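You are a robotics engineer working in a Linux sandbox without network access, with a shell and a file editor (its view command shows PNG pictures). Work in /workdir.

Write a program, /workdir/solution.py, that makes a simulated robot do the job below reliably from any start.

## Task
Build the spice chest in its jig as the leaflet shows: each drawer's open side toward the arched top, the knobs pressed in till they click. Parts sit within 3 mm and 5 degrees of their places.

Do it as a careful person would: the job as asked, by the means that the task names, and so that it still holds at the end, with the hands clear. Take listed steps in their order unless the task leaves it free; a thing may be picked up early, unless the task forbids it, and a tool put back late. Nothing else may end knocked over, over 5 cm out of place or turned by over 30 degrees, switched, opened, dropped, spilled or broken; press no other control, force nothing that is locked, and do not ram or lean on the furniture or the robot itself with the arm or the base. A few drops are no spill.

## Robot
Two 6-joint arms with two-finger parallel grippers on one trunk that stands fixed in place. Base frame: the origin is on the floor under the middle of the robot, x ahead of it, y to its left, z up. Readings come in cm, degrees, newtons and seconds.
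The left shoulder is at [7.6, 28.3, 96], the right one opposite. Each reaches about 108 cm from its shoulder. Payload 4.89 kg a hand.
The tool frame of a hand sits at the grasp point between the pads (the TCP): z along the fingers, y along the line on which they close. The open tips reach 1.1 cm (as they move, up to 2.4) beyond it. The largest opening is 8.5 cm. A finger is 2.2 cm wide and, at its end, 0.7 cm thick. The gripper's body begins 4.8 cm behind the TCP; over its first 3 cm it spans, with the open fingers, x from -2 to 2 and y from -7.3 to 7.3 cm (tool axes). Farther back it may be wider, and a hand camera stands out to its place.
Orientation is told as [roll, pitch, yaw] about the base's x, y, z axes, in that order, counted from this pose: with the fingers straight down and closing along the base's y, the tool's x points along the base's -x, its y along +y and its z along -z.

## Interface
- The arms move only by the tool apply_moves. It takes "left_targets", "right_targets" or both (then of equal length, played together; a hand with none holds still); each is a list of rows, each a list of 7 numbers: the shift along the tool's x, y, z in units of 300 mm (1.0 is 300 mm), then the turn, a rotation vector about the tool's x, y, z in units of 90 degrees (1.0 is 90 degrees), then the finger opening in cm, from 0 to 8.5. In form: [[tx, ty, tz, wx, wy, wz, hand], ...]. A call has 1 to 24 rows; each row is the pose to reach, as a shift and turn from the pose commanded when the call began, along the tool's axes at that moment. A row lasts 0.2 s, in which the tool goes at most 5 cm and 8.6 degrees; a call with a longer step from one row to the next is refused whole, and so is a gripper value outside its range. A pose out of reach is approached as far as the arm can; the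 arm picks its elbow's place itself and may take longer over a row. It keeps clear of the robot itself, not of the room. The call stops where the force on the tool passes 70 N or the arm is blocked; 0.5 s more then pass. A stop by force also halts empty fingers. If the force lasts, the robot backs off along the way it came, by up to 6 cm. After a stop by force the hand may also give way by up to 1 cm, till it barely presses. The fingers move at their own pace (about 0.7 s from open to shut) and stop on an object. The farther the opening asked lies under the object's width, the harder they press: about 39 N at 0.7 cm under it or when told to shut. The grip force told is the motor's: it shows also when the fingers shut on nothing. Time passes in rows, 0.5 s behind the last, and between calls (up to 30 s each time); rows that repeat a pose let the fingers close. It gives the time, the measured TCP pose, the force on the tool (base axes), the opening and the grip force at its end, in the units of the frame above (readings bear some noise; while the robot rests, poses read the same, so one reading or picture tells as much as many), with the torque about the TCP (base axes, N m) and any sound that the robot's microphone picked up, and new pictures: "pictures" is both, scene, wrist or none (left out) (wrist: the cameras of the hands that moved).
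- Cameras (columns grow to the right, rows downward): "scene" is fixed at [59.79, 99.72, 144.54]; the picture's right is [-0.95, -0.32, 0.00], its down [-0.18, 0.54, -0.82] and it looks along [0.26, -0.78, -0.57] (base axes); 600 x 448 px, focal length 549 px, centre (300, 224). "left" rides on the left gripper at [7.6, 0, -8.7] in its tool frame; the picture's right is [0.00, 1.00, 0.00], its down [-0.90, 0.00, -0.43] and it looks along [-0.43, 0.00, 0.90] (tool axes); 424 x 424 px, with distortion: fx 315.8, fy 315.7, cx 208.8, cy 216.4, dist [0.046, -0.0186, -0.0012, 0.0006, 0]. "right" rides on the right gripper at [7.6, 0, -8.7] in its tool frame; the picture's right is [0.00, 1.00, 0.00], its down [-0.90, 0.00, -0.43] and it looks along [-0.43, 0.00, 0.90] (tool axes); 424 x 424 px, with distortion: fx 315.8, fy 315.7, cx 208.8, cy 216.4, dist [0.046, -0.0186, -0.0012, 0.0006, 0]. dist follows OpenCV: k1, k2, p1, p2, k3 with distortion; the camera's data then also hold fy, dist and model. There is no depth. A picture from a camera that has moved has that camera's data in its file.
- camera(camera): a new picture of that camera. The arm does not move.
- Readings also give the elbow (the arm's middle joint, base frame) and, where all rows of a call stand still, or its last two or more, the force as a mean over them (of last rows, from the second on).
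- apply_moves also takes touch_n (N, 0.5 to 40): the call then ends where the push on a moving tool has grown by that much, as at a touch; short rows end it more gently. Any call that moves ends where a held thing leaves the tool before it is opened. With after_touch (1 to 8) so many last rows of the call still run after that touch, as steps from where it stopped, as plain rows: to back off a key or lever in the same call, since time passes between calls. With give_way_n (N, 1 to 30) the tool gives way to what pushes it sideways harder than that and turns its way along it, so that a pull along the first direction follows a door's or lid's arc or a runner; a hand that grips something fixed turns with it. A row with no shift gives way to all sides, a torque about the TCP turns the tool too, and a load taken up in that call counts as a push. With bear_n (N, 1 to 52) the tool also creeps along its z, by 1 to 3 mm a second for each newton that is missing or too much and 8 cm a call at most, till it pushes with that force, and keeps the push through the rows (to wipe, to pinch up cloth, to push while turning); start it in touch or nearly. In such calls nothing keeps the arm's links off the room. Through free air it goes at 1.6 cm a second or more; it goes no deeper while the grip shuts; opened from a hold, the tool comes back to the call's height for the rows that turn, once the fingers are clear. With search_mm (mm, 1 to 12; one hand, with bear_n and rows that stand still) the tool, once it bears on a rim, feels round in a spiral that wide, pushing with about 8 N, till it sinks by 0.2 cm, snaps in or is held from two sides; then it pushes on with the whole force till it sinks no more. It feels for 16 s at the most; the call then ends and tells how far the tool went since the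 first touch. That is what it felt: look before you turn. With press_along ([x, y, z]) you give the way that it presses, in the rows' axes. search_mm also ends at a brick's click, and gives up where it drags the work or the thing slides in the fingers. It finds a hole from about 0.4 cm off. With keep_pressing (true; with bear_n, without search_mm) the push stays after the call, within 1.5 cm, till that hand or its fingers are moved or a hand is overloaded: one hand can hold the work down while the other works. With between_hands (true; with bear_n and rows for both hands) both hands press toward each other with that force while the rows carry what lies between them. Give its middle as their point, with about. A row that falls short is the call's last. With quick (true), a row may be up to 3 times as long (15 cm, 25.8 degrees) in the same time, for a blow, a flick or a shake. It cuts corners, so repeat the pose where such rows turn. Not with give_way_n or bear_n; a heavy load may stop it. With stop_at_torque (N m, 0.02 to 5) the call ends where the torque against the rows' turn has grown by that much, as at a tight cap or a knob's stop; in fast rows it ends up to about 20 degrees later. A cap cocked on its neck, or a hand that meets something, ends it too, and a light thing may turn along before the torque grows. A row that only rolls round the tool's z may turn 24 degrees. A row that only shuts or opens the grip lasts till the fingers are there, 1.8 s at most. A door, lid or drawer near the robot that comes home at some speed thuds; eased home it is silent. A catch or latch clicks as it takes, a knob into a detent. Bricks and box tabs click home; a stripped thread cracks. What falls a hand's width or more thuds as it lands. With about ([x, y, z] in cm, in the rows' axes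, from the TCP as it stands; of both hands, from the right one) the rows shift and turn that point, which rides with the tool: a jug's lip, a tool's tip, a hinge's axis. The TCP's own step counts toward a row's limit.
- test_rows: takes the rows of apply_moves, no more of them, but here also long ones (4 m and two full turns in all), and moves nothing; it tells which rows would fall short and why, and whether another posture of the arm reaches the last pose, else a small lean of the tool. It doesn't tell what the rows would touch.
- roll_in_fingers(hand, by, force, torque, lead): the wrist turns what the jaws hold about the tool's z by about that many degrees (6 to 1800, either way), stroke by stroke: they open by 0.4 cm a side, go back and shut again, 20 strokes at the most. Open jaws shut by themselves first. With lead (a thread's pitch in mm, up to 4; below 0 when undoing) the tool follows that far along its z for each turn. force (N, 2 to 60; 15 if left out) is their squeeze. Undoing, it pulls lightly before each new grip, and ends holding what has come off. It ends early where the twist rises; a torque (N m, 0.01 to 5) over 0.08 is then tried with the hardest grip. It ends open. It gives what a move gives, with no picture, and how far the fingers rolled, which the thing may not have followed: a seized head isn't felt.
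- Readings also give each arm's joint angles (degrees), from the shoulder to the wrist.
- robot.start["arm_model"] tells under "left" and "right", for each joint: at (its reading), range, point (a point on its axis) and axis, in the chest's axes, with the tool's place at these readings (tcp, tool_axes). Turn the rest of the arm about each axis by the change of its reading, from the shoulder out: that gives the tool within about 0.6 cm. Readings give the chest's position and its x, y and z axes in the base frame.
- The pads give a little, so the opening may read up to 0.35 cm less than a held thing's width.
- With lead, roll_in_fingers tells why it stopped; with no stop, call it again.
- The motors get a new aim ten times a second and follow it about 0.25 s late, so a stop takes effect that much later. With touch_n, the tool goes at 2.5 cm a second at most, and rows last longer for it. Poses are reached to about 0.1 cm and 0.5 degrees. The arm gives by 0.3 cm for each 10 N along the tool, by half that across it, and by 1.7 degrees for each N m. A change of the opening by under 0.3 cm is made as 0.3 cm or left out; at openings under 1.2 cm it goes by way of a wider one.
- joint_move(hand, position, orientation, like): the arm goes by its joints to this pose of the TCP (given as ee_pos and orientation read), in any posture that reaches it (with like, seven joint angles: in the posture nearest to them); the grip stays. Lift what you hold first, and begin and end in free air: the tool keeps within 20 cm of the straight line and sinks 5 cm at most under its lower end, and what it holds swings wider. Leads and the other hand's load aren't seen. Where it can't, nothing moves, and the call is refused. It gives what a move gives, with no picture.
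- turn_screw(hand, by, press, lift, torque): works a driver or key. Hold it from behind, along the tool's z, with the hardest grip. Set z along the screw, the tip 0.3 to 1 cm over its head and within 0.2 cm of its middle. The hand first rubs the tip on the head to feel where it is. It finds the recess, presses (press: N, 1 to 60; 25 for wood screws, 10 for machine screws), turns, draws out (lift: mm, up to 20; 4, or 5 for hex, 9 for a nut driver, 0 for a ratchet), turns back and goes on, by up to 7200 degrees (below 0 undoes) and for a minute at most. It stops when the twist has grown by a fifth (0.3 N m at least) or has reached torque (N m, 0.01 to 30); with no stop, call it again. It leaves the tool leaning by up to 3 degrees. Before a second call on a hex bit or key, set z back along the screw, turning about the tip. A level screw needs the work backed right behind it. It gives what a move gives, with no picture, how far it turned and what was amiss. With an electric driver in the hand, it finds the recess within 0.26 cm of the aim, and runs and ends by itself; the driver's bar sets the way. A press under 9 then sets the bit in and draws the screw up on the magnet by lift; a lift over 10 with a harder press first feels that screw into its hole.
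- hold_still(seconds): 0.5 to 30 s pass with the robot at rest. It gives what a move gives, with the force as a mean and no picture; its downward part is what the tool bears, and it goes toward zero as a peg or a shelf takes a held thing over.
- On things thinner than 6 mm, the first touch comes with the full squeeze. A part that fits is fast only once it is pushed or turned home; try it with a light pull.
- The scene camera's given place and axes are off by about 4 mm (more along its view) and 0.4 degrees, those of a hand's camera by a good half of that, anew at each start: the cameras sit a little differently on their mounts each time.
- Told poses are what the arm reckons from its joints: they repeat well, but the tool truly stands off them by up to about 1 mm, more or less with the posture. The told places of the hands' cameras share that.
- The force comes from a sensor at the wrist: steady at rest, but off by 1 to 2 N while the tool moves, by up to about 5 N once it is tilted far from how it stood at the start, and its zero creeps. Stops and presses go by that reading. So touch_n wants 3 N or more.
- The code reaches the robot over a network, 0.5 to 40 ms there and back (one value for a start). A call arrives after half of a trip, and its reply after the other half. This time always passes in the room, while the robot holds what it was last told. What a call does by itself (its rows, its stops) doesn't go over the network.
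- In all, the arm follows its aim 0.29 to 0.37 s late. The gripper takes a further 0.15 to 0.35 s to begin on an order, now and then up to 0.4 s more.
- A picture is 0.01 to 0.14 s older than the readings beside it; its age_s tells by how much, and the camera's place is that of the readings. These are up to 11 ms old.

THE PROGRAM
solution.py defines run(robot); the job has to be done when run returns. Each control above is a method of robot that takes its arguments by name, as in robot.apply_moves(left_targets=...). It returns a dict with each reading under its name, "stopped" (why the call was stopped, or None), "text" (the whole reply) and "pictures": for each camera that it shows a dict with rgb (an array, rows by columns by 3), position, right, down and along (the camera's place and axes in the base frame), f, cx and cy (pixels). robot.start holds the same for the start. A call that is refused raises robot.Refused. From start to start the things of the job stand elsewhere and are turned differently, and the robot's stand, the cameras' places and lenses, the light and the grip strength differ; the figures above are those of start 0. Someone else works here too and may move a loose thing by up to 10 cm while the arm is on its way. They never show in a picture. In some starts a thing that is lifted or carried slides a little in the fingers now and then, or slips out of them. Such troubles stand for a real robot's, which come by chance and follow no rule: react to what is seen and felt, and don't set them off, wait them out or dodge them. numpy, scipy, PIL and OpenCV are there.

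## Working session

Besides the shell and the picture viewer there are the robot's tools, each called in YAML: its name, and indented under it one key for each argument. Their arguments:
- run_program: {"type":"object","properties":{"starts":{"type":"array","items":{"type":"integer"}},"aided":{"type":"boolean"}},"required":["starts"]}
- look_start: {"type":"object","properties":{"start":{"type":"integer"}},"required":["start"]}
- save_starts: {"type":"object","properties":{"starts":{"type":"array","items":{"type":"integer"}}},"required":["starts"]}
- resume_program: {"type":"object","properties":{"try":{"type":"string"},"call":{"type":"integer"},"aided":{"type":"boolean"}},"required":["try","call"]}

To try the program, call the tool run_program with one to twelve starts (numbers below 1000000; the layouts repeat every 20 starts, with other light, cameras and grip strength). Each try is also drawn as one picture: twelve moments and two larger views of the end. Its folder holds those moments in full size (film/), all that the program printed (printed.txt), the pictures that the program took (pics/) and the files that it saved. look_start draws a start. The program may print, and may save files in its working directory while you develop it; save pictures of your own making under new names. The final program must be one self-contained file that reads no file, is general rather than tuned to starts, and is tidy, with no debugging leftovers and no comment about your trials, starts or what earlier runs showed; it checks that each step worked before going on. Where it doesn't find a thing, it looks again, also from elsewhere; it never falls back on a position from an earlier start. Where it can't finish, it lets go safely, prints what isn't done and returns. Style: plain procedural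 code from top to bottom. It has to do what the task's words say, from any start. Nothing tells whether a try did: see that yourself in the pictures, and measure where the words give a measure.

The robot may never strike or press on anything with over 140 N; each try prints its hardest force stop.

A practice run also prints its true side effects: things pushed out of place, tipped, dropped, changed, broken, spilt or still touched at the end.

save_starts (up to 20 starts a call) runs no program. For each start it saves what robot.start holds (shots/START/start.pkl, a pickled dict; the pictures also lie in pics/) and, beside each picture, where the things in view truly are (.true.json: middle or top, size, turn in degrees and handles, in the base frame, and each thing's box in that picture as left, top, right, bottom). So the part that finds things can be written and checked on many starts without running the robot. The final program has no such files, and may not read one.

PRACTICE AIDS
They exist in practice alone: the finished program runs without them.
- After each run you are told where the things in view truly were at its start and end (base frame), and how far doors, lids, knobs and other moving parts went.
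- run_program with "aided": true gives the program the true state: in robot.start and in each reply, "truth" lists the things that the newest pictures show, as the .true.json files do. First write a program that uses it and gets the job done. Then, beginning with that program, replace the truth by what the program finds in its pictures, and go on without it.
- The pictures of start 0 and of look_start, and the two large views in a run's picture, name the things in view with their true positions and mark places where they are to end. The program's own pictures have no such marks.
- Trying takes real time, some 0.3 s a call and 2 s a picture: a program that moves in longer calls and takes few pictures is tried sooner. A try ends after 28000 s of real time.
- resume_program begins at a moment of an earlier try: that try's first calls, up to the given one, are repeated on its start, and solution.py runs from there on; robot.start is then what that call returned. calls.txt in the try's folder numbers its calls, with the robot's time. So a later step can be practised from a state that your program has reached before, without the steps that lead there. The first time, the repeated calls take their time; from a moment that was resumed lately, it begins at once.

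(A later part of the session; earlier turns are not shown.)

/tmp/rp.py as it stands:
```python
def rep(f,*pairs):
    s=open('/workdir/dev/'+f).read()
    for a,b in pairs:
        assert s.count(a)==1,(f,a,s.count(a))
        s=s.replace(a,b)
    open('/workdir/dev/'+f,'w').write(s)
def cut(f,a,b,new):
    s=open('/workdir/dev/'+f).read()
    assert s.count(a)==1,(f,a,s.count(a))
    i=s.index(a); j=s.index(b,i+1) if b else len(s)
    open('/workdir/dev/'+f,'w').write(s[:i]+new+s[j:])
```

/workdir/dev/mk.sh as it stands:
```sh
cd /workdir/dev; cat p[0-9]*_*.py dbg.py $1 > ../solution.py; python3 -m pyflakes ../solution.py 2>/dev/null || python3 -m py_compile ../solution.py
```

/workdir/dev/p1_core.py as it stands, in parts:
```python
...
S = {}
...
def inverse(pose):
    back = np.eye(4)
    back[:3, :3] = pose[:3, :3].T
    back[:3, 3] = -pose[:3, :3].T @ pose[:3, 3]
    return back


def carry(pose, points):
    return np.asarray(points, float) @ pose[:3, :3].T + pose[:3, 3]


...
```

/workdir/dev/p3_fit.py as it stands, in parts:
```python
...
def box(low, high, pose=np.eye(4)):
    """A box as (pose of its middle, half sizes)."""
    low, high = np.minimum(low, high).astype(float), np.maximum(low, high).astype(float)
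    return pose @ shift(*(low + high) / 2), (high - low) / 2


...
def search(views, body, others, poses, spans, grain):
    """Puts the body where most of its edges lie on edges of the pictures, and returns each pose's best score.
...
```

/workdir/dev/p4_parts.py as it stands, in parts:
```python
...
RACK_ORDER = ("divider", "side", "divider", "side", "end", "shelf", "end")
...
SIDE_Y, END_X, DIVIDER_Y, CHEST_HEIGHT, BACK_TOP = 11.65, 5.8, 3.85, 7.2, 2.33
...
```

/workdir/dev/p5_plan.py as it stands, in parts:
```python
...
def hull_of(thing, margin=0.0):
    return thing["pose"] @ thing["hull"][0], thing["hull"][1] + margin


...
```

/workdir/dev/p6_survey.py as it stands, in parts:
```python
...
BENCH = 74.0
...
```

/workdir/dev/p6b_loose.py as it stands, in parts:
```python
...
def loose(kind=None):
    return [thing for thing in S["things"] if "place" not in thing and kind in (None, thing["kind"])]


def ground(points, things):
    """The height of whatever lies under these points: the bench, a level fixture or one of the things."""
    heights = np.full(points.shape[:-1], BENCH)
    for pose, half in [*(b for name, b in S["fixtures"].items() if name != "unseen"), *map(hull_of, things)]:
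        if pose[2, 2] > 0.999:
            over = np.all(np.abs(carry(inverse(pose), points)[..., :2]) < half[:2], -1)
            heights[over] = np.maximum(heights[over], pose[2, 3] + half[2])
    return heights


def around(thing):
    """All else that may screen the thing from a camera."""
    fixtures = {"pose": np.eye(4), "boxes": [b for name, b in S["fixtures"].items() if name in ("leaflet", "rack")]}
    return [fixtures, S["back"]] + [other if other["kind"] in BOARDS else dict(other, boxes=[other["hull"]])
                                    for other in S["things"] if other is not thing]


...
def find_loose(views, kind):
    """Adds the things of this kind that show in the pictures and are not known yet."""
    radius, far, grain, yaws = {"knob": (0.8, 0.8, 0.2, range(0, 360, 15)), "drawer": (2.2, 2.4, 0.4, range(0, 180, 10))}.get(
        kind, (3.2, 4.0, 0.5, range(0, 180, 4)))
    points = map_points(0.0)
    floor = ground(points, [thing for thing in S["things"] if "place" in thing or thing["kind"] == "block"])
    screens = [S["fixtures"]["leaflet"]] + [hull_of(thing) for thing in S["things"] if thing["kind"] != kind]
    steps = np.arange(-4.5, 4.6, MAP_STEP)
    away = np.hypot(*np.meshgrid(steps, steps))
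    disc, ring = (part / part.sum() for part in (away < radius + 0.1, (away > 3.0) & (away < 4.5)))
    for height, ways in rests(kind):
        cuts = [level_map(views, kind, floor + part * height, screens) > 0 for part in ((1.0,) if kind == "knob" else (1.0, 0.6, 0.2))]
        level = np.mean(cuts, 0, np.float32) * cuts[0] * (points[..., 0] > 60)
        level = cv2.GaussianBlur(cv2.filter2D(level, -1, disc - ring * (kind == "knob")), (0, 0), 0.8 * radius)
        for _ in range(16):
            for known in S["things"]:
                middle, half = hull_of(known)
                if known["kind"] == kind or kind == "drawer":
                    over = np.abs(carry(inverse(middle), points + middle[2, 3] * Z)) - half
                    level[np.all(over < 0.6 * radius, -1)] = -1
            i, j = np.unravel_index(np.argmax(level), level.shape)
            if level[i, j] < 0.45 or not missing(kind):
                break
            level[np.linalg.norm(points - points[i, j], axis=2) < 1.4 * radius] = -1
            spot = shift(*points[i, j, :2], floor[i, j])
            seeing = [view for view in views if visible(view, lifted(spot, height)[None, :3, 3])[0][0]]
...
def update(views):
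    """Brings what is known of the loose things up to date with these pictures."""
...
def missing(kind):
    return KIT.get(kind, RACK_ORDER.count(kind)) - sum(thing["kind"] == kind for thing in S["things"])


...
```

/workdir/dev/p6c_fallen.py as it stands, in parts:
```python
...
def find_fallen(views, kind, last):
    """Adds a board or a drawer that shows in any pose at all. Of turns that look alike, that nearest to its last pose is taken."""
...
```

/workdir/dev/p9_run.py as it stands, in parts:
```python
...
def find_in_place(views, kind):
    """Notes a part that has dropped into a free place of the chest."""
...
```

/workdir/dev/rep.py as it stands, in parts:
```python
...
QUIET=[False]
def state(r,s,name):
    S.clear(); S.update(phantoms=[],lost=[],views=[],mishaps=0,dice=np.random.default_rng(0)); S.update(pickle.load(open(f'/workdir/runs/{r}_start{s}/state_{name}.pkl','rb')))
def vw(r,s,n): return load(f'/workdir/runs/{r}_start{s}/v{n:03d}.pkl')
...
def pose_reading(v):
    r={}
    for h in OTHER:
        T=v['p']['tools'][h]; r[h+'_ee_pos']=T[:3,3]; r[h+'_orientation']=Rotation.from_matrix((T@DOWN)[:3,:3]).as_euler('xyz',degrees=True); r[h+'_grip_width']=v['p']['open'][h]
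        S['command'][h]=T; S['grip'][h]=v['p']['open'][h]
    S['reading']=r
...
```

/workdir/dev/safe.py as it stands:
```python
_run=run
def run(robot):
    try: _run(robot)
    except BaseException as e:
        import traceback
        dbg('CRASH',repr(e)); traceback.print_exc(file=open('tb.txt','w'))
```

View /tmp/a.png

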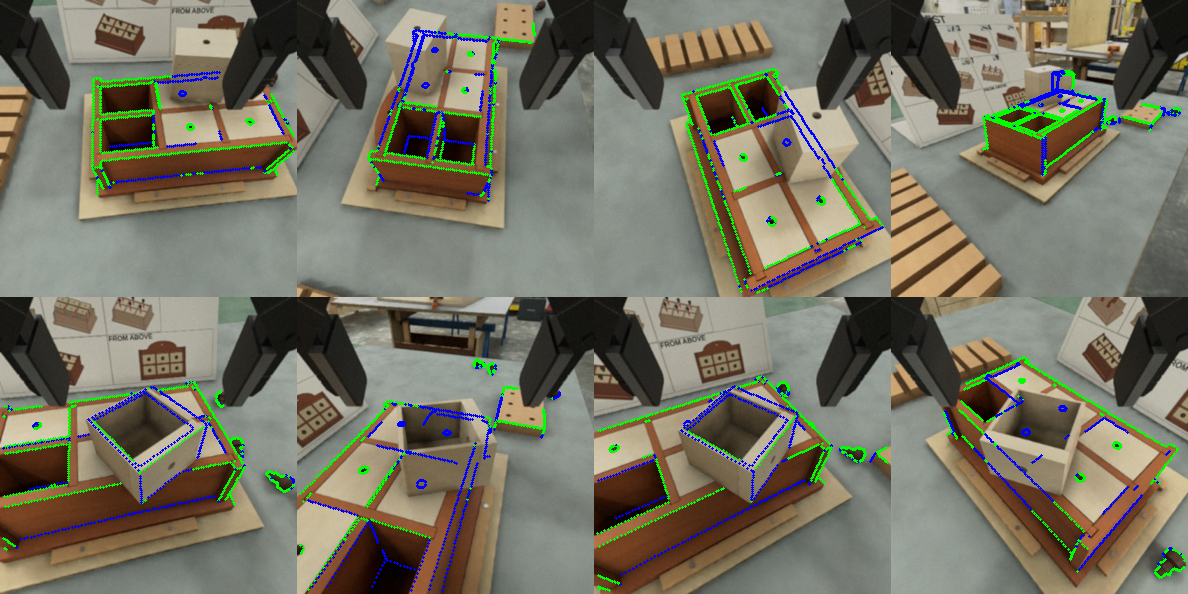

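```bash
cd /workdir/dev; for f in /workdir/runs/0[23]*/log.txt; do sed '/CHECKPOINT survey/q' $f | grep "find drawer True" | awk -v f=$(echo $f | cut -d/ -f4) '$6<0.78{print f,$6,$7,$8,$9,$10,$11,$12}'; done | sort -k2 -n | awk '{printf "%s; ",$0} END{print NR}' | cut -c1-1200; cat > /tmp/e6.py <<'E'
exec(open('/tmp/rp.py').read())
rep('p6b_loose.py',
('''            for known in S["things"]:
                middle, half = hull_of(known)
''','''            for known in loose():
                middle, half = hull_of(known)
'''),
('''    floor = ground(points, [thing for thing in S["things"] if "place" in thing or thing["kind"] == "block"])
''','''    floor = ground(points)
'''))
cut('p6b_loose.py','def ground(points, things):','def around','''def ground(points):
    """The height of whatever lies under these points: the bench, a level fixture, the block or the chest's frame."""
    heights = np.full(points.shape[:-1], BENCH)
    frame = [box((-END_X - 0.5, -SIDE_Y - 0.5, 0), (END_X + 0.5, SIDE_Y + 0.5, CHEST_HEIGHT), S["back"]["pose"])] * (len(S["placed"]) >= len(RACK_ORDER))
    for pose, half in [*(b for name, b in S["fixtures"].items() if name != "unseen"), *map(hull_of, loose("block")), *frame]:
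        if pose[2, 2] > 0.999:
            over = np.all(np.abs(carry(inverse(pose), points)[..., :2]) < half[:2], -1)
            heights[over] = np.maximum(heights[over], pose[2, 3] + half[2])
    return heights


''')
E
python3 /tmp/e6.py; sed -i 's/^    frame = \[box((-END_X/    chest = [box((-END_X/; s/\*map(hull_of, loose("block")), \*frame\]/*map(hull_of, loose("block")), *chest]/' p6b_loose.py; cat > /tmp/t21.py <<'E'
exec(open('/workdir/dev/rep.py').read())
import re,glob
# all seeks for a kind: first three views only
kind=sys.argv[1]; out=[]
for d in sorted(sum([glob.glob(f'/workdir/runs/{a}*') for a in sys.argv[2:]],[])):
    r,s=d.split('/')[-1].split('_start'); L=open(d+'/log.txt').read().split('\n')
    for i,l in enumerate(L):
        m=re.search(r'p(\d+) CHECKPOINT lost(\d+)',l)
        if not m or 'LOST '+kind not in L[i-1]: continue
        n=int(m.group(1)); state(r,s,'lost'+m.group(2)); QUIET[0]=True; t0=time.time()
        vs=[vw(r,s,n+k) for k in (1,2,3)]; pose_reading(vs[-1]); part=S['lost'][0]; old=list(S['things']); how='place'; want=missing(kind)
        find_in_place(vs,kind)
        if missing(kind)>=want: how='loose'; update(vs)
        new=lambda:[t for t in S['things'] if t['kind']==kind and not any(t is o for o in old)]
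        if not new() and kind!='knob': how='fallen'; find_fallen(vs,kind,part['pose'])
        print(r,s,n,how,[(round(float(t['score']),2),int(t['seen']),hull_of(t)[0][:3,3].round(1).tolist(),t['pose'][2,:3].round(1).tolist(),t.get('doubt')) for t in new()],f'{time.time()-t0:.0f}s',flush=True)
E
timeout 560 python3 /tmp/t21.py drawer 030 031
```

```text
023_start49 0.59 61.00 1 [110.3 10.16 75.1 ]; 023_start50 0.63 360.00 2 [86.77 -7.89 77.46] 145.71; 031_start87 0.64 786.00 3 [106.85 -32.3 81.28] 160.72; 031_start82 0.66 325.00 3 [ 85.67 -35.94 77.63]; 030_start91 0.67 454.00 2 [ 96.3 -56.38 81.29]; 031_start82 0.67 428.00 2 [ 79.75 -48.61 81.31]; 025_start78 0.68 538.00 2 [ 83.47 -36.55 81.22]; 031_start81 0.68 299.00 1 [107.34 -43.76 81.18] 0.13; 029_start78 0.69 538.00 2 [ 83.44 -36.54 81.23]; 020_start13 0.70 894.00 3 [104.97 -31.52 81.21] 58.51; 023_start40 0.70 414.00 2 [69.69 2.18 81.25] 132.09; 030_start98 0.70 538.00 2 [ 83.32 -36.85 81.21]; 030_start94 0.71 296.00 1 [ 69.88 -17.47 81.2; 025_start61 0.73 299.00 1 [107.28 -43.57 81.22] 0.38; 025_start66 0.73 299.00 1 [70.28 -5.21 81.21] 157.71; 030_start94 0.74 301.00 1 [ 72.9 -53.98 81.22]; 028_start130 0.75 434.00 2 [69.3 -1.06 81.23] 159.95; 028_start132 0.75 493.00 2 [110.42 -24.78 81.24] 25.87; 030_start92 0.75 498.00 2 [110.47 -24.77 81.13] 26.03; 031_start87 0.75 658.00 3 [ 79.46 -12.93 81.31]; 023_start50 0.76 74.00 2 [ 81.54 -38.22 81.26]; 028_start138 0.76 539.00 2 [ 83.31 -36.64 81.28]; 031_start82 0.76 417.00 2 [ 94.52 -51.22 81.28]; 031_start86 0.76 297.00 1 
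030 83 98 loose [(0.91, 724, [69.7, -8.8, 77.6], [0.0, -0.0, 1.0], None)] 11s
030 90 88 fallen [] 25s
030 91 152 fallen [(0.89, 843, [97.4, -46.8, 77.6], [0.0, -0.0, 1.0], None)] 22s
030 92 78 loose [(0.82, 560, [89.6, -16.8, 77.6], [-0.0, 0.0, -1.0], None)] 11s
030 94 120 loose [(0.89, 637, [69.0, -17.9, 77.6], [0.0, -0.0, 1.0], None)] 6s
030 95 122 place [(1.0, 139, [82.1, 13.7, 79.9], [0.0, -0.0, 1.0], None)] 2s
030 98 80 loose [(0.71, 326, [99.5, -19.6, 77.7], [-0.0, -0.0, 1.0], None), (0.99, 531, [89.9, -15.2, 77.6], [-0.0, 0.0, 1.0], None)] 9s
030 99 98 loose [(0.76, 583, [65.5, 14.5, 76.4], [0.0, -1.0, 0.0], None)] 10s
031 81 106 loose [(0.83, 303, [63.8, -4.6, 76.5], [0.0, 1.0, 0.0], 2)] 9s
031 82 130 loose [(0.83, 741, [92.1, -34.0, 77.7], [-0.0, 0.0, 1.0], None)] 6s
031 84 127 loose [(0.8, 412, [88.4, 4.0, 87.1], [0.0, 0.0, 1.0], None)] 10s
031 85 107 loose [(0.96, 414, [97.9, -21.0, 76.5], [-0.0, -1.0, 0.0], None)] 11s
031 88 92 loose [(0.83, 412, [94.5, -16.6, 77.6], [0.0, 0.0, 1.0], None), (0.88, 660, [87.0, -15.2, 76.4], [-0.0, 1.0, -0.0], None)] 11s
031 88 134 loose [(0.99, 578, [98.3, -13.0, 77.6], [-0.0, 0.0, 1.0], None), (0.79, 301, [114.1, -20.3, 77.6], [0.0, -0.0, 1.0], None)] 7s
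031 89 118 fallen [] 17s
031 89 133 loose [(0.59, 539, [103.5, -24.8, 77.5], [0.0, 0.0, -1.0], None)] 6s
031 93 109 fallen [] 28s
031 93 155 fallen [(0.93, 455, [102.4, -40.8, 77.5], [-1.0, 0.0, -0.0], None)] 19s
031 93 198 loose [(0.76, 595, [94.7, -35.7, 76.4], [0.0, 1.0, 0.0], 2)] 5s
```

```bash
cd /workdir/dev; ls; sh mk.sh safe.py; wc -l ../solution.py; cat p1_core.py
```

```text
base0.py
cmp.py
collect.py
data.py
dbg.py
drop.py
ex1.py
ex10.py
ex11.py
ex2.py
ex3.py
ex4.py
ex5.py
ex6.py
ex7.py
ex8.py
ex9.py
jy.pkl
lg.sh
m1.py
m2.py
mk.sh
mont.py
none.py
off.py
old
ov2.py
over.py
p1_core.py
p2_vision.py
p3_fit.py
p4_parts.py
p5_plan.py
p6_survey.py
p6b_loose.py
p6c_fallen.py
p7_holds.py
p8_steps.py
p9_run.py
pstat.py
rep.py
safe.py
show.py
sim.py
stop.py
sum.sh
surv.py
2100 ../solution.py
import contextlib
import itertools

import cv2
import numpy as np
from scipy.linalg import block_diag
from scipy.optimize import linear_sum_assignment
from scipy.spatial.transform import Rotation

# Units are cm, degrees and newtons. A pose is a 4 x 4 matrix in the base frame.

# ---------------------------------------------------------------- poses

X, Y, Z = np.eye(3)
DOWN = np.diag([-1.0, 1.0, -1.0, 1.0])
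S = {}


class Trouble(Exception):
    """A step that cannot be carried out as things stand."""


def unit(v):
    return np.asarray(v, float) / np.linalg.norm(v)


def shift(x=0.0, y=0.0, z=0.0):
    pose = np.eye(4)
    pose[:3, 3] = x, y, z
    return pose


def turn(axis, degrees=1.0):
    pose = np.eye(4)
    pose[:3, :3] = Rotation.from_rotvec(np.asarray(axis, float) * degrees, degrees=True).as_matrix()
    return pose


def inverse(pose):
    back = np.eye(4)
    back[:3, :3] = pose[:3, :3].T
    back[:3, 3] = -pose[:3, :3].T @ pose[:3, 3]
    return back


def carry(pose, points):
    return np.asarray(points, float) @ pose[:3, :3].T + pose[:3, 3]


def rotvec(pose):
    return Rotation.from_matrix(pose[:3, :3]).as_rotvec(degrees=True)


def twist(step):
    return shift(*step[:3]) @ turn(np.degrees(step[3:]))


def untwist(pose):
    return np.r_[pose[:3, 3], np.radians(rotvec(pose))]


def heading(pose):
    return np.degrees(np.arctan2(pose[1, 0], pose[0, 0]))


def wrap(degrees):
    return (degrees + 180.0) % 360.0 - 180.0


def apart(a, b):
    """Distance and angle between two poses."""
    return np.linalg.norm(a[:3, 3] - b[:3, 3]), np.linalg.norm(rotvec(inverse(a) @ b))


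def lifted(pose, height):
    return shift(z=height) @ pose


def upward(tool):
    """The steepest way up that runs along the pads."""
    return unit(Z - tool[2, 1] * tool[:3, 1])


# ---------------------------------------------------------------- arm kinematics

UPPER_ARM, FOREARM, WRIST_SIDE, WRIST_OUT, TOOL_LENGTH = 42.5, 39.2, 13.4, 10.0, 24.2
INWARD = {"left": -1.0, "right": 1.0}
OTHER = {"left": "right", "right": "left"}


def joints_of(hand, tool, least_bend=12.0):
    """Joint angles (swing, shoulder, elbow, pitch, side lean, spin) for a tool pose, or None."""
    along = tool[:3, 2]
    wrist = tool[:3, 3] - TOOL_LENGTH * along - S["shoulder"][hand]
    far = np.hypot(wrist[0], wrist[1])
    if far < 25.0:
        return None
    swing = np.arctan2(wrist[1], wrist[0]) - np.arcsin(INWARD[hand] * WRIST_SIDE / far)
    out = np.array([np.cos(swing), np.sin(swing), 0.0])
    side = np.array([-out[1], out[0], 0.0])
    pitch = np.arctan2(along @ out, -along[2])
    lean = np.arcsin(np.clip(along @ side, -1, 1))
    axis = np.cos(pitch) * out + np.sin(pitch) * Z
    a, b = wrist @ out - WRIST_OUT * np.cos(pitch), wrist[2] - WRIST_OUT * np.sin(pitch)
    cosine = (a * a + b * b - UPPER_ARM ** 2 - FOREARM ** 2) / (2 * UPPER_ARM * FOREARM)
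    if not -0.85 < cosine < np.cos(np.radians(least_bend)):
        return None
    elbow = np.arccos(cosine)
    shoulder = np.arctan2(a, b) - np.arctan2(FOREARM * np.sin(elbow), UPPER_ARM + FOREARM * cosine)
    spin = np.arctan2(-(tool[:3, 1] @ axis), -(tool[:3, 0] @ axis))
    joints = np.degrees([swing, shoulder, elbow, pitch, lean, spin])
    return joints if abs(joints[4]) < 68.0 and abs(joints[5]) < 172.0 else None


def arm_points(hand, joints):
    """The tool pose and the arm's joint centres for these joint angles."""
    swing, shoulder, elbow, pitch, lean, spin = np.radians(joints)
    out = np.array([np.cos(swing), np.sin(swing), 0.0])
    side = np.array([-out[1], out[0], 0.0])
    knee = S["shoulder"][hand] + UPPER_ARM * (np.sin(shoulder) * out + np.cos(shoulder) * Z)
    end = knee + FOREARM * (np.sin(shoulder + elbow) * out + np.cos(shoulder + elbow) * Z)
    axis = np.cos(pitch) * out + np.sin(pitch) * Z
    first = end + INWARD[hand] * WRIST_SIDE * side
    wrist = first + WRIST_OUT * axis
    along = np.cos(lean) * (np.sin(pitch) * out - np.cos(pitch) * Z) + np.sin(lean) * side
    across = np.cross(axis, along)
    tool = np.eye(4)
    tool[:3, 0] = -np.cos(spin) * axis - np.sin(spin) * across
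    tool[:3, 1] = np.cos(spin) * across - np.sin(spin) * axis
    tool[:3, 2] = along
    tool[:3, 3] = wrist + TOOL_LENGTH * along
    return tool, (knee, end, first, wrist)


# ---------------------------------------------------------------- moving

def begin(robot):
    S.update(robot=robot, reading=robot.start, command={}, grip={}, shoulder={}, fixtures={}, things=[], placed={}, lost=[],
             phantoms=[], views=[], heard="", mishaps=0, dice=np.random.default_rng(0),
             held={hand: None for hand in OTHER}, mount={hand: np.eye(4) for hand in OTHER},
             bench={hand: (0, np.full(3, 170.0)) for hand in OTHER})
    for hand in OTHER:
        S["shoulder"][hand] = np.add(robot.start["chest position"], robot.start["arm_model"][hand]["point"][0])
        S["command"][hand] = tool_pose(hand)
        S["grip"][hand] = min(8.5, robot.start[hand + "_grip_width"])


def tool_pose(hand):
    pose = shift(*S["reading"][hand + "_ee_pos"])
    pose[:3, :3] = Rotation.from_euler("xyz", S["reading"][hand + "_orientation"], degrees=True).as_matrix()
    return pose @ DOWN


def opening(hand):
    return S["reading"][hand + "_grip_width"]


def force(hand):
    return np.array(S["reading"].get(hand + "_mean force") or S["reading"][hand + "_wrist_force"], float)


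def torque(hand):
    return np.array(S["reading"][hand + "_wrist_torque"], float)


def play(hand, poses, **options):
    """Runs the tool through the poses, one to a row. Returns why it was stopped, or None."""
    for first in range(0, len(poses), 24):
        part = poses[first:first + 24]
        steps = [inverse(S["command"][hand]) @ pose for pose in part]
        rows = [[*(step[:3, 3] / 30.0), *(rotvec(step) / 90.0), S["grip"][hand]] for step in steps]
        S["reading"] = S["robot"].apply_moves(**{hand + "_targets": np.array(rows).tolist()}, **options)
        S["heard"] += S["reading"].get("heard") or ""
        if S["reading"].get("heard") or "left the tool" in str(S["reading"]["stopped"]): dbg("EVENT", S["reading"].get("heard"), S["reading"]["stopped"], tool_pose(hand)[:3, 3], opening(hand))  #DBG
        if S["held"][hand] is not None:
            S["held"][hand]["pose"] = tool_pose(hand) @ inverse(S["held"][hand]["grasp"])
        if S["reading"]["stopped"] or "bear_n" in options or "give_way_n" in options:
            S["command"][hand] = tool_pose(hand)
            if "left the tool" in (S["reading"]["stopped"] or ""):
                raise Trouble("a part slipped out of the fingers")
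            return S["reading"]["stopped"]
        S["command"][hand] = part[-1]
    return None


def line(start, goal, step=3.0):
    """Poses along the straight way between two poses."""
    distance, angle = apart(start, goal)
    count = max(1, int(np.ceil(max(distance / step, angle / 7.0))))
    spin = rotvec(inverse(start) @ goal)
    poses = []
    for part in np.arange(1, count + 1) / count:
        pose = start @ turn(spin, part)
        pose[:3, 3] = start[:3, 3] + part * (goal[:3, 3] - start[:3, 3])
        poses.append(pose)
    return poses


def sweep(hand, start, goal, step=4.0):
    """Poses along the way on which all joints turn evenly, eased at both ends; None if out of reach."""
    first, last = joints_of(hand, start, 0.0), joints_of(hand, goal, 0.0)
    if first is None or last is None:
        return None
    parts = np.linspace(0, 1, 13)
    probes = [arm_points(hand, first + part * (last - first))[0] for part in parts]
    need = max(max(d / step, a / 7.5) for d, a in map(apart, probes, probes[1:])) * 12
    speeds = np.array([0.35, 0.7] + [1.0] * max(0, int(np.ceil(need - 2.1))) + [0.7, 0.35])
    parts = np.cumsum(speeds) / speeds.sum()
    return [arm_points(hand, first + part * (last - first))[0] for part in parts[:-1]] + [goal]


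def settle(hand, poses, **options):
    """Plays a way and lets the arm come to rest. The reckoned command is drawn a little toward the reading."""
    stopped = play(hand, poses + poses[-1:] * 2, **options)
    if not stopped and max(np.divide(apart(tool_pose(hand), poses[-1]), (0.25, 0.7))) > 1:
        stopped = play(hand, poses[-1:] * 4)
    off = untwist(inverse(S["command"][hand]) @ tool_pose(hand))
    if np.linalg.norm(off[:3]) < 0.5:
        S["command"][hand] = S["command"][hand] @ twist(0.25 * off)
    return stopped


def set_grip(hand, width):
    S["grip"][hand] = float(np.clip(width, 0.0, 8.5))
    play(hand, [S["command"][hand]] * 3)
    return opening(hand)
```

```bash
cd /workdir/dev; cat p9_run.py; cat dbg.py; cat safe.py; cat mk.sh sum.sh lg.sh
```

```text
# ---------------------------------------------------------------- mishaps

def find_in_place(views, kind):
    """Notes a part that has dropped into a free place of the chest."""
    due, places = open_places()
    for place in places * (due == kind):
        part = against_chest(kind, lifted(S["back"]["pose"] @ place, CHEST_HEIGHT * (kind == "drawer")))
        part["place"] = place
        top, proud = measure_seated(part, views)
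        if top is not None and part["score"] > 0.72 and (proud < 0.2 or kind not in BOARDS) and missing(kind):
            S["things"].append(part)
            return note_placed(part, place)


def seek(part):
    """Looks round the spot where a part was last known to be, and then farther afield, till it shows."""
    kind, wanted, views = part["kind"], missing(part["kind"]), []
    middle = hull_of(part)[0][:3, 3] * (1, 1, 0) + (BENCH + 3.0) * Z
    for distances in [(34, 40)] * 3 + [(46, 52)] * 3:
        view = look_closely(middle, lambda sight: 2 * abs(sight[2] - 0.85), views, [], distances)
        views += [view] if view else []
        if view and len(views) >= 3:
            find_in_place(views[-4:], kind)
            update(views[-4:])
            if missing(kind) >= max(wanted, 1) and kind != "knob":
                find_fallen(views[-4:], kind, part["pose"])
            if missing(kind) < max(wanted, 1):
                break
    else:
        if kind in BOARDS:
            raise Trouble(f"the {kind} board is not to be seen")
        look_over([kind])
    dbg("seek", kind, missing(kind) < wanted, len(views))  #DBG
    S["lost"] = [other for other in S["lost"] if other is not part]


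def recover():
    """After a mishap: finds out whether a part is still in the fingers, and gets the hands clear."""
    for hand in OTHER:
        part, rise = S["held"][hand], 6.0 * (S["command"][hand][2, 3] < BENCH + 20)
        if part is not None:
            play(hand, [S["command"][hand]] * 5)
            if opening(hand) < 0.5:
                dbg("LOST", part["kind"], opening(hand), tool_pose(hand)[:3, 3], part["pose"][:3, 3])  #DBG
                S["held"][hand] = None
                lose(part)
            else:
                middle, half = hull_of(part)
                rise = BENCH + BACK_TOP + CHEST_HEIGHT + 2.0 - middle[2, 3] + np.abs(middle[2, :3]) @ half
                if abs(opening(hand) - part["width"]) > 0.45 or S["mishaps"] % 3 == 0:
                    part["bound for"] = None
        if rise > 0:
            settle(hand, line(S["command"][hand], drawn_back(hand, S["command"][hand], rise), 1.0), touch_n=25.0)


def set_down_here(hand):
    """Lowers the held part straight down till it rests on something, and lets go."""
    tool = S["command"][hand]
    play(hand, line(tool, lifted(tool, BENCH + 1.0 - tool[2, 3]), 0.5), touch_n=4.0)
    let_go(hand)


# ---------------------------------------------------------------- the job

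def next_step():
    """Does the next thing that is to be done. Returns whether the chest is finished."""
    hand = next((hand for hand in OTHER if S["held"][hand] is not None), None)
    unsure = [part for part in S["placed"].values() if not part["sure"]]
    kind, places = open_places()
    if hand and S["held"][hand]["bound for"] is None:
        put_aside(hand)
    elif hand:
        set_in(hand)
    elif S["lost"]:
        seek(S["lost"][0])
    elif unsure:
        make_sure(unsure[0])
    elif not places:
        return True
    elif not loose(kind):
        look_over([kind])
        if not loose(kind):
            raise Trouble(f"no {kind} is to be seen")
    elif kind in BOARDS:
        fetch_board(kind, places)
    else:
        fetch(kind, places)
    return False


def get_ready():
    """Finds the jig, the boards and the loose things."""
    S["things"] = []
    survey()
    travel("left", rest_pose("left"))
    look_over(["block", "drawer"])
    del S["fixtures"]["unseen"]
    checkpoint("survey")  #DBG
    return True


def look_at_chest():
    """Goes over the finished chest once more; a drawer or a knob that does not show in its place is made sure of again."""
    views, chest = chest_views(carry(S["back"]["pose"], (0, 0, CHEST_HEIGHT))), list(S["placed"].values())
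    fit(views, [S["back"], *chest], (4, 3, 2, 1.5), loose=0.8)
    for part in chest:
        dbg("FINAL", part["kind"], part["score"], part["seen"])  #DBG
        part["sure"] = part["kind"] in BOARDS or part["seen"] < 40 or part["score"] > 0.4
    return True


def rest_arms():
    for hand in OTHER:
        travel(hand, rest_pose(hand))
    return True


def keep_at(step):
    """Repeats the step till it says that it is done, and goes at it afresh after each mishap."""
    upset, last = False, "the work makes no headway"
    for _ in range(200):
        if S["mishaps"] > 14:
            break
        try:
            if upset:
                recover()
            upset = False
            if step():
                return
        except (Trouble, S["robot"].Refused) as trouble:
            dbg("TROUBLE", trouble, S["reading"]["stopped"])  #DBG
            upset, last = True, str(trouble)
            S["mishaps"] += 1
    raise Trouble(last)


def give_up():
    """Sets down whatever is held, gets the hands clear and tells what is not done."""
    for hand in OTHER:
        for way_out in (put_aside, set_down_here) if S["held"][hand] else ():
            with contextlib.suppress(Trouble, S["robot"].Refused):
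                if S["held"][hand]:
                    S["held"][hand]["passed"] = 3
                    way_out(hand)
    with contextlib.suppress(Trouble, S["robot"].Refused):
        rest_arms()
    done = [part["kind"] for part in S["placed"].values() if part["sure"]]
    for kind in dict(STEPS):
        count = KIT.get(kind, RACK_ORDER.count(kind))
        if done.count(kind) < count:
            print(f"Not in place: {count - done.count(kind)} of {count} ({kind}).")


def run(robot):
    begin(robot)
    try:
        for step in (get_ready, next_step, look_at_chest, next_step, rest_arms):
            keep_at(step)
        print("The spice chest is built.")
        dbg("DONE")  #DBG
    except (Trouble, robot.Refused) as trouble:
        print(f"The spice chest is not finished: {trouble}.")
        give_up()
        dbg("GAVE UP", trouble)  #DBG
import pickle, time
np.set_printoptions(precision=2,suppress=True,linewidth=200)
_n=[0]
_log=open('log.txt','w')
def dbg(*a):
    def f(x):
        if isinstance(x,(float,np.floating)): return f'{x:.2f}'
        if isinstance(x,(list,tuple)): return '('+' '.join(map(f,x))+')'
        return str(x)
    print(f"{S['reading']['time']:.0f}s p{_n[0]}",*map(f,a),flush=True,file=_log)
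def keep(view,picture):
    _n[0]+=1
    p=dict(picture); p['hand']=view['name']; p['tools']={k:tool_pose(k) for k in OTHER}; p['open']={k:opening(k) for k in OTHER}
    p['mount']=dict(S['mount']); p['things']=[(t['kind'],t['pose']) for t in S['things']]; p['back']=S['back']['pose'] if 'back' in S else None
    pickle.dump(p,open(f'v{_n[0]:03d}.pkl','wb')); view['n']=_n[0]
def checkpoint(name):
    pickle.dump({k:v for k,v in S.items() if k not in('robot','reading')},open(f'state_{name}.pkl','wb'))
    dbg('CHECKPOINT',name)
def restore(robot,f):
    S.update(pickle.load(open(f,'rb'))); S['robot']=robot; S['reading']=robot.start
def attempt0(step,*a):
    for k in range(4):
        try: return step(*a)
        except Trouble as t:
            dbg('TROUBLE',t,S['reading']['stopped'])
            if any(p is not None for p in S['held'].values()): raise
    raise Trouble('gave up')
_run=run
def run(robot):
    try: _run(robot)
    except BaseException as e:
        import traceback
        dbg('CRASH',repr(e)); traceback.print_exc(file=open('tb.txt','w'))
cd /workdir/dev; cat p[0-9]*_*.py dbg.py $1 > ../solution.py; python3 -m pyflakes ../solution.py 2>/dev/null || python3 -m py_compile ../solution.py
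for d in /workdir/runs/$1_start*; do n=$(basename $d); echo "== $n: $(grep -c CHECKPOINT $d/log.txt) steps $(tail -1 $d/log.txt | cut -c1-70) $(grep -c 'probe [1-9]' $d/log.txt) reprobes $(grep -c ' press ' $d/log.txt) presses $(grep -c 'plan rough' $d/log.txt) rough $(grep -c 'via \[' $d/log.txt) via"; sh /workdir/dev/lg.sh $n | grep "TROUBLE\|DROPPED\|probe [3-9]\|EVENT\|seek" | grep -v "EVENT snap" | sed 's/stopped in row.*//; s/ None$//' | cut -c1-130 | head -${2:-8}; done
# lg.sh run [from-pattern] [to-pattern]: log without the noise
grep -v "find .* False" /workdir/runs/$1/log.txt | sed 's/  */ /g; s/\[ /[/g; s/ \]/]/g' | awk -v a="${2:-.}" -v b="${3:-zzzz}" '$0~a{f=1} f{print} f&&$0~b{exit}' | cut -c1-${W:-190}
```

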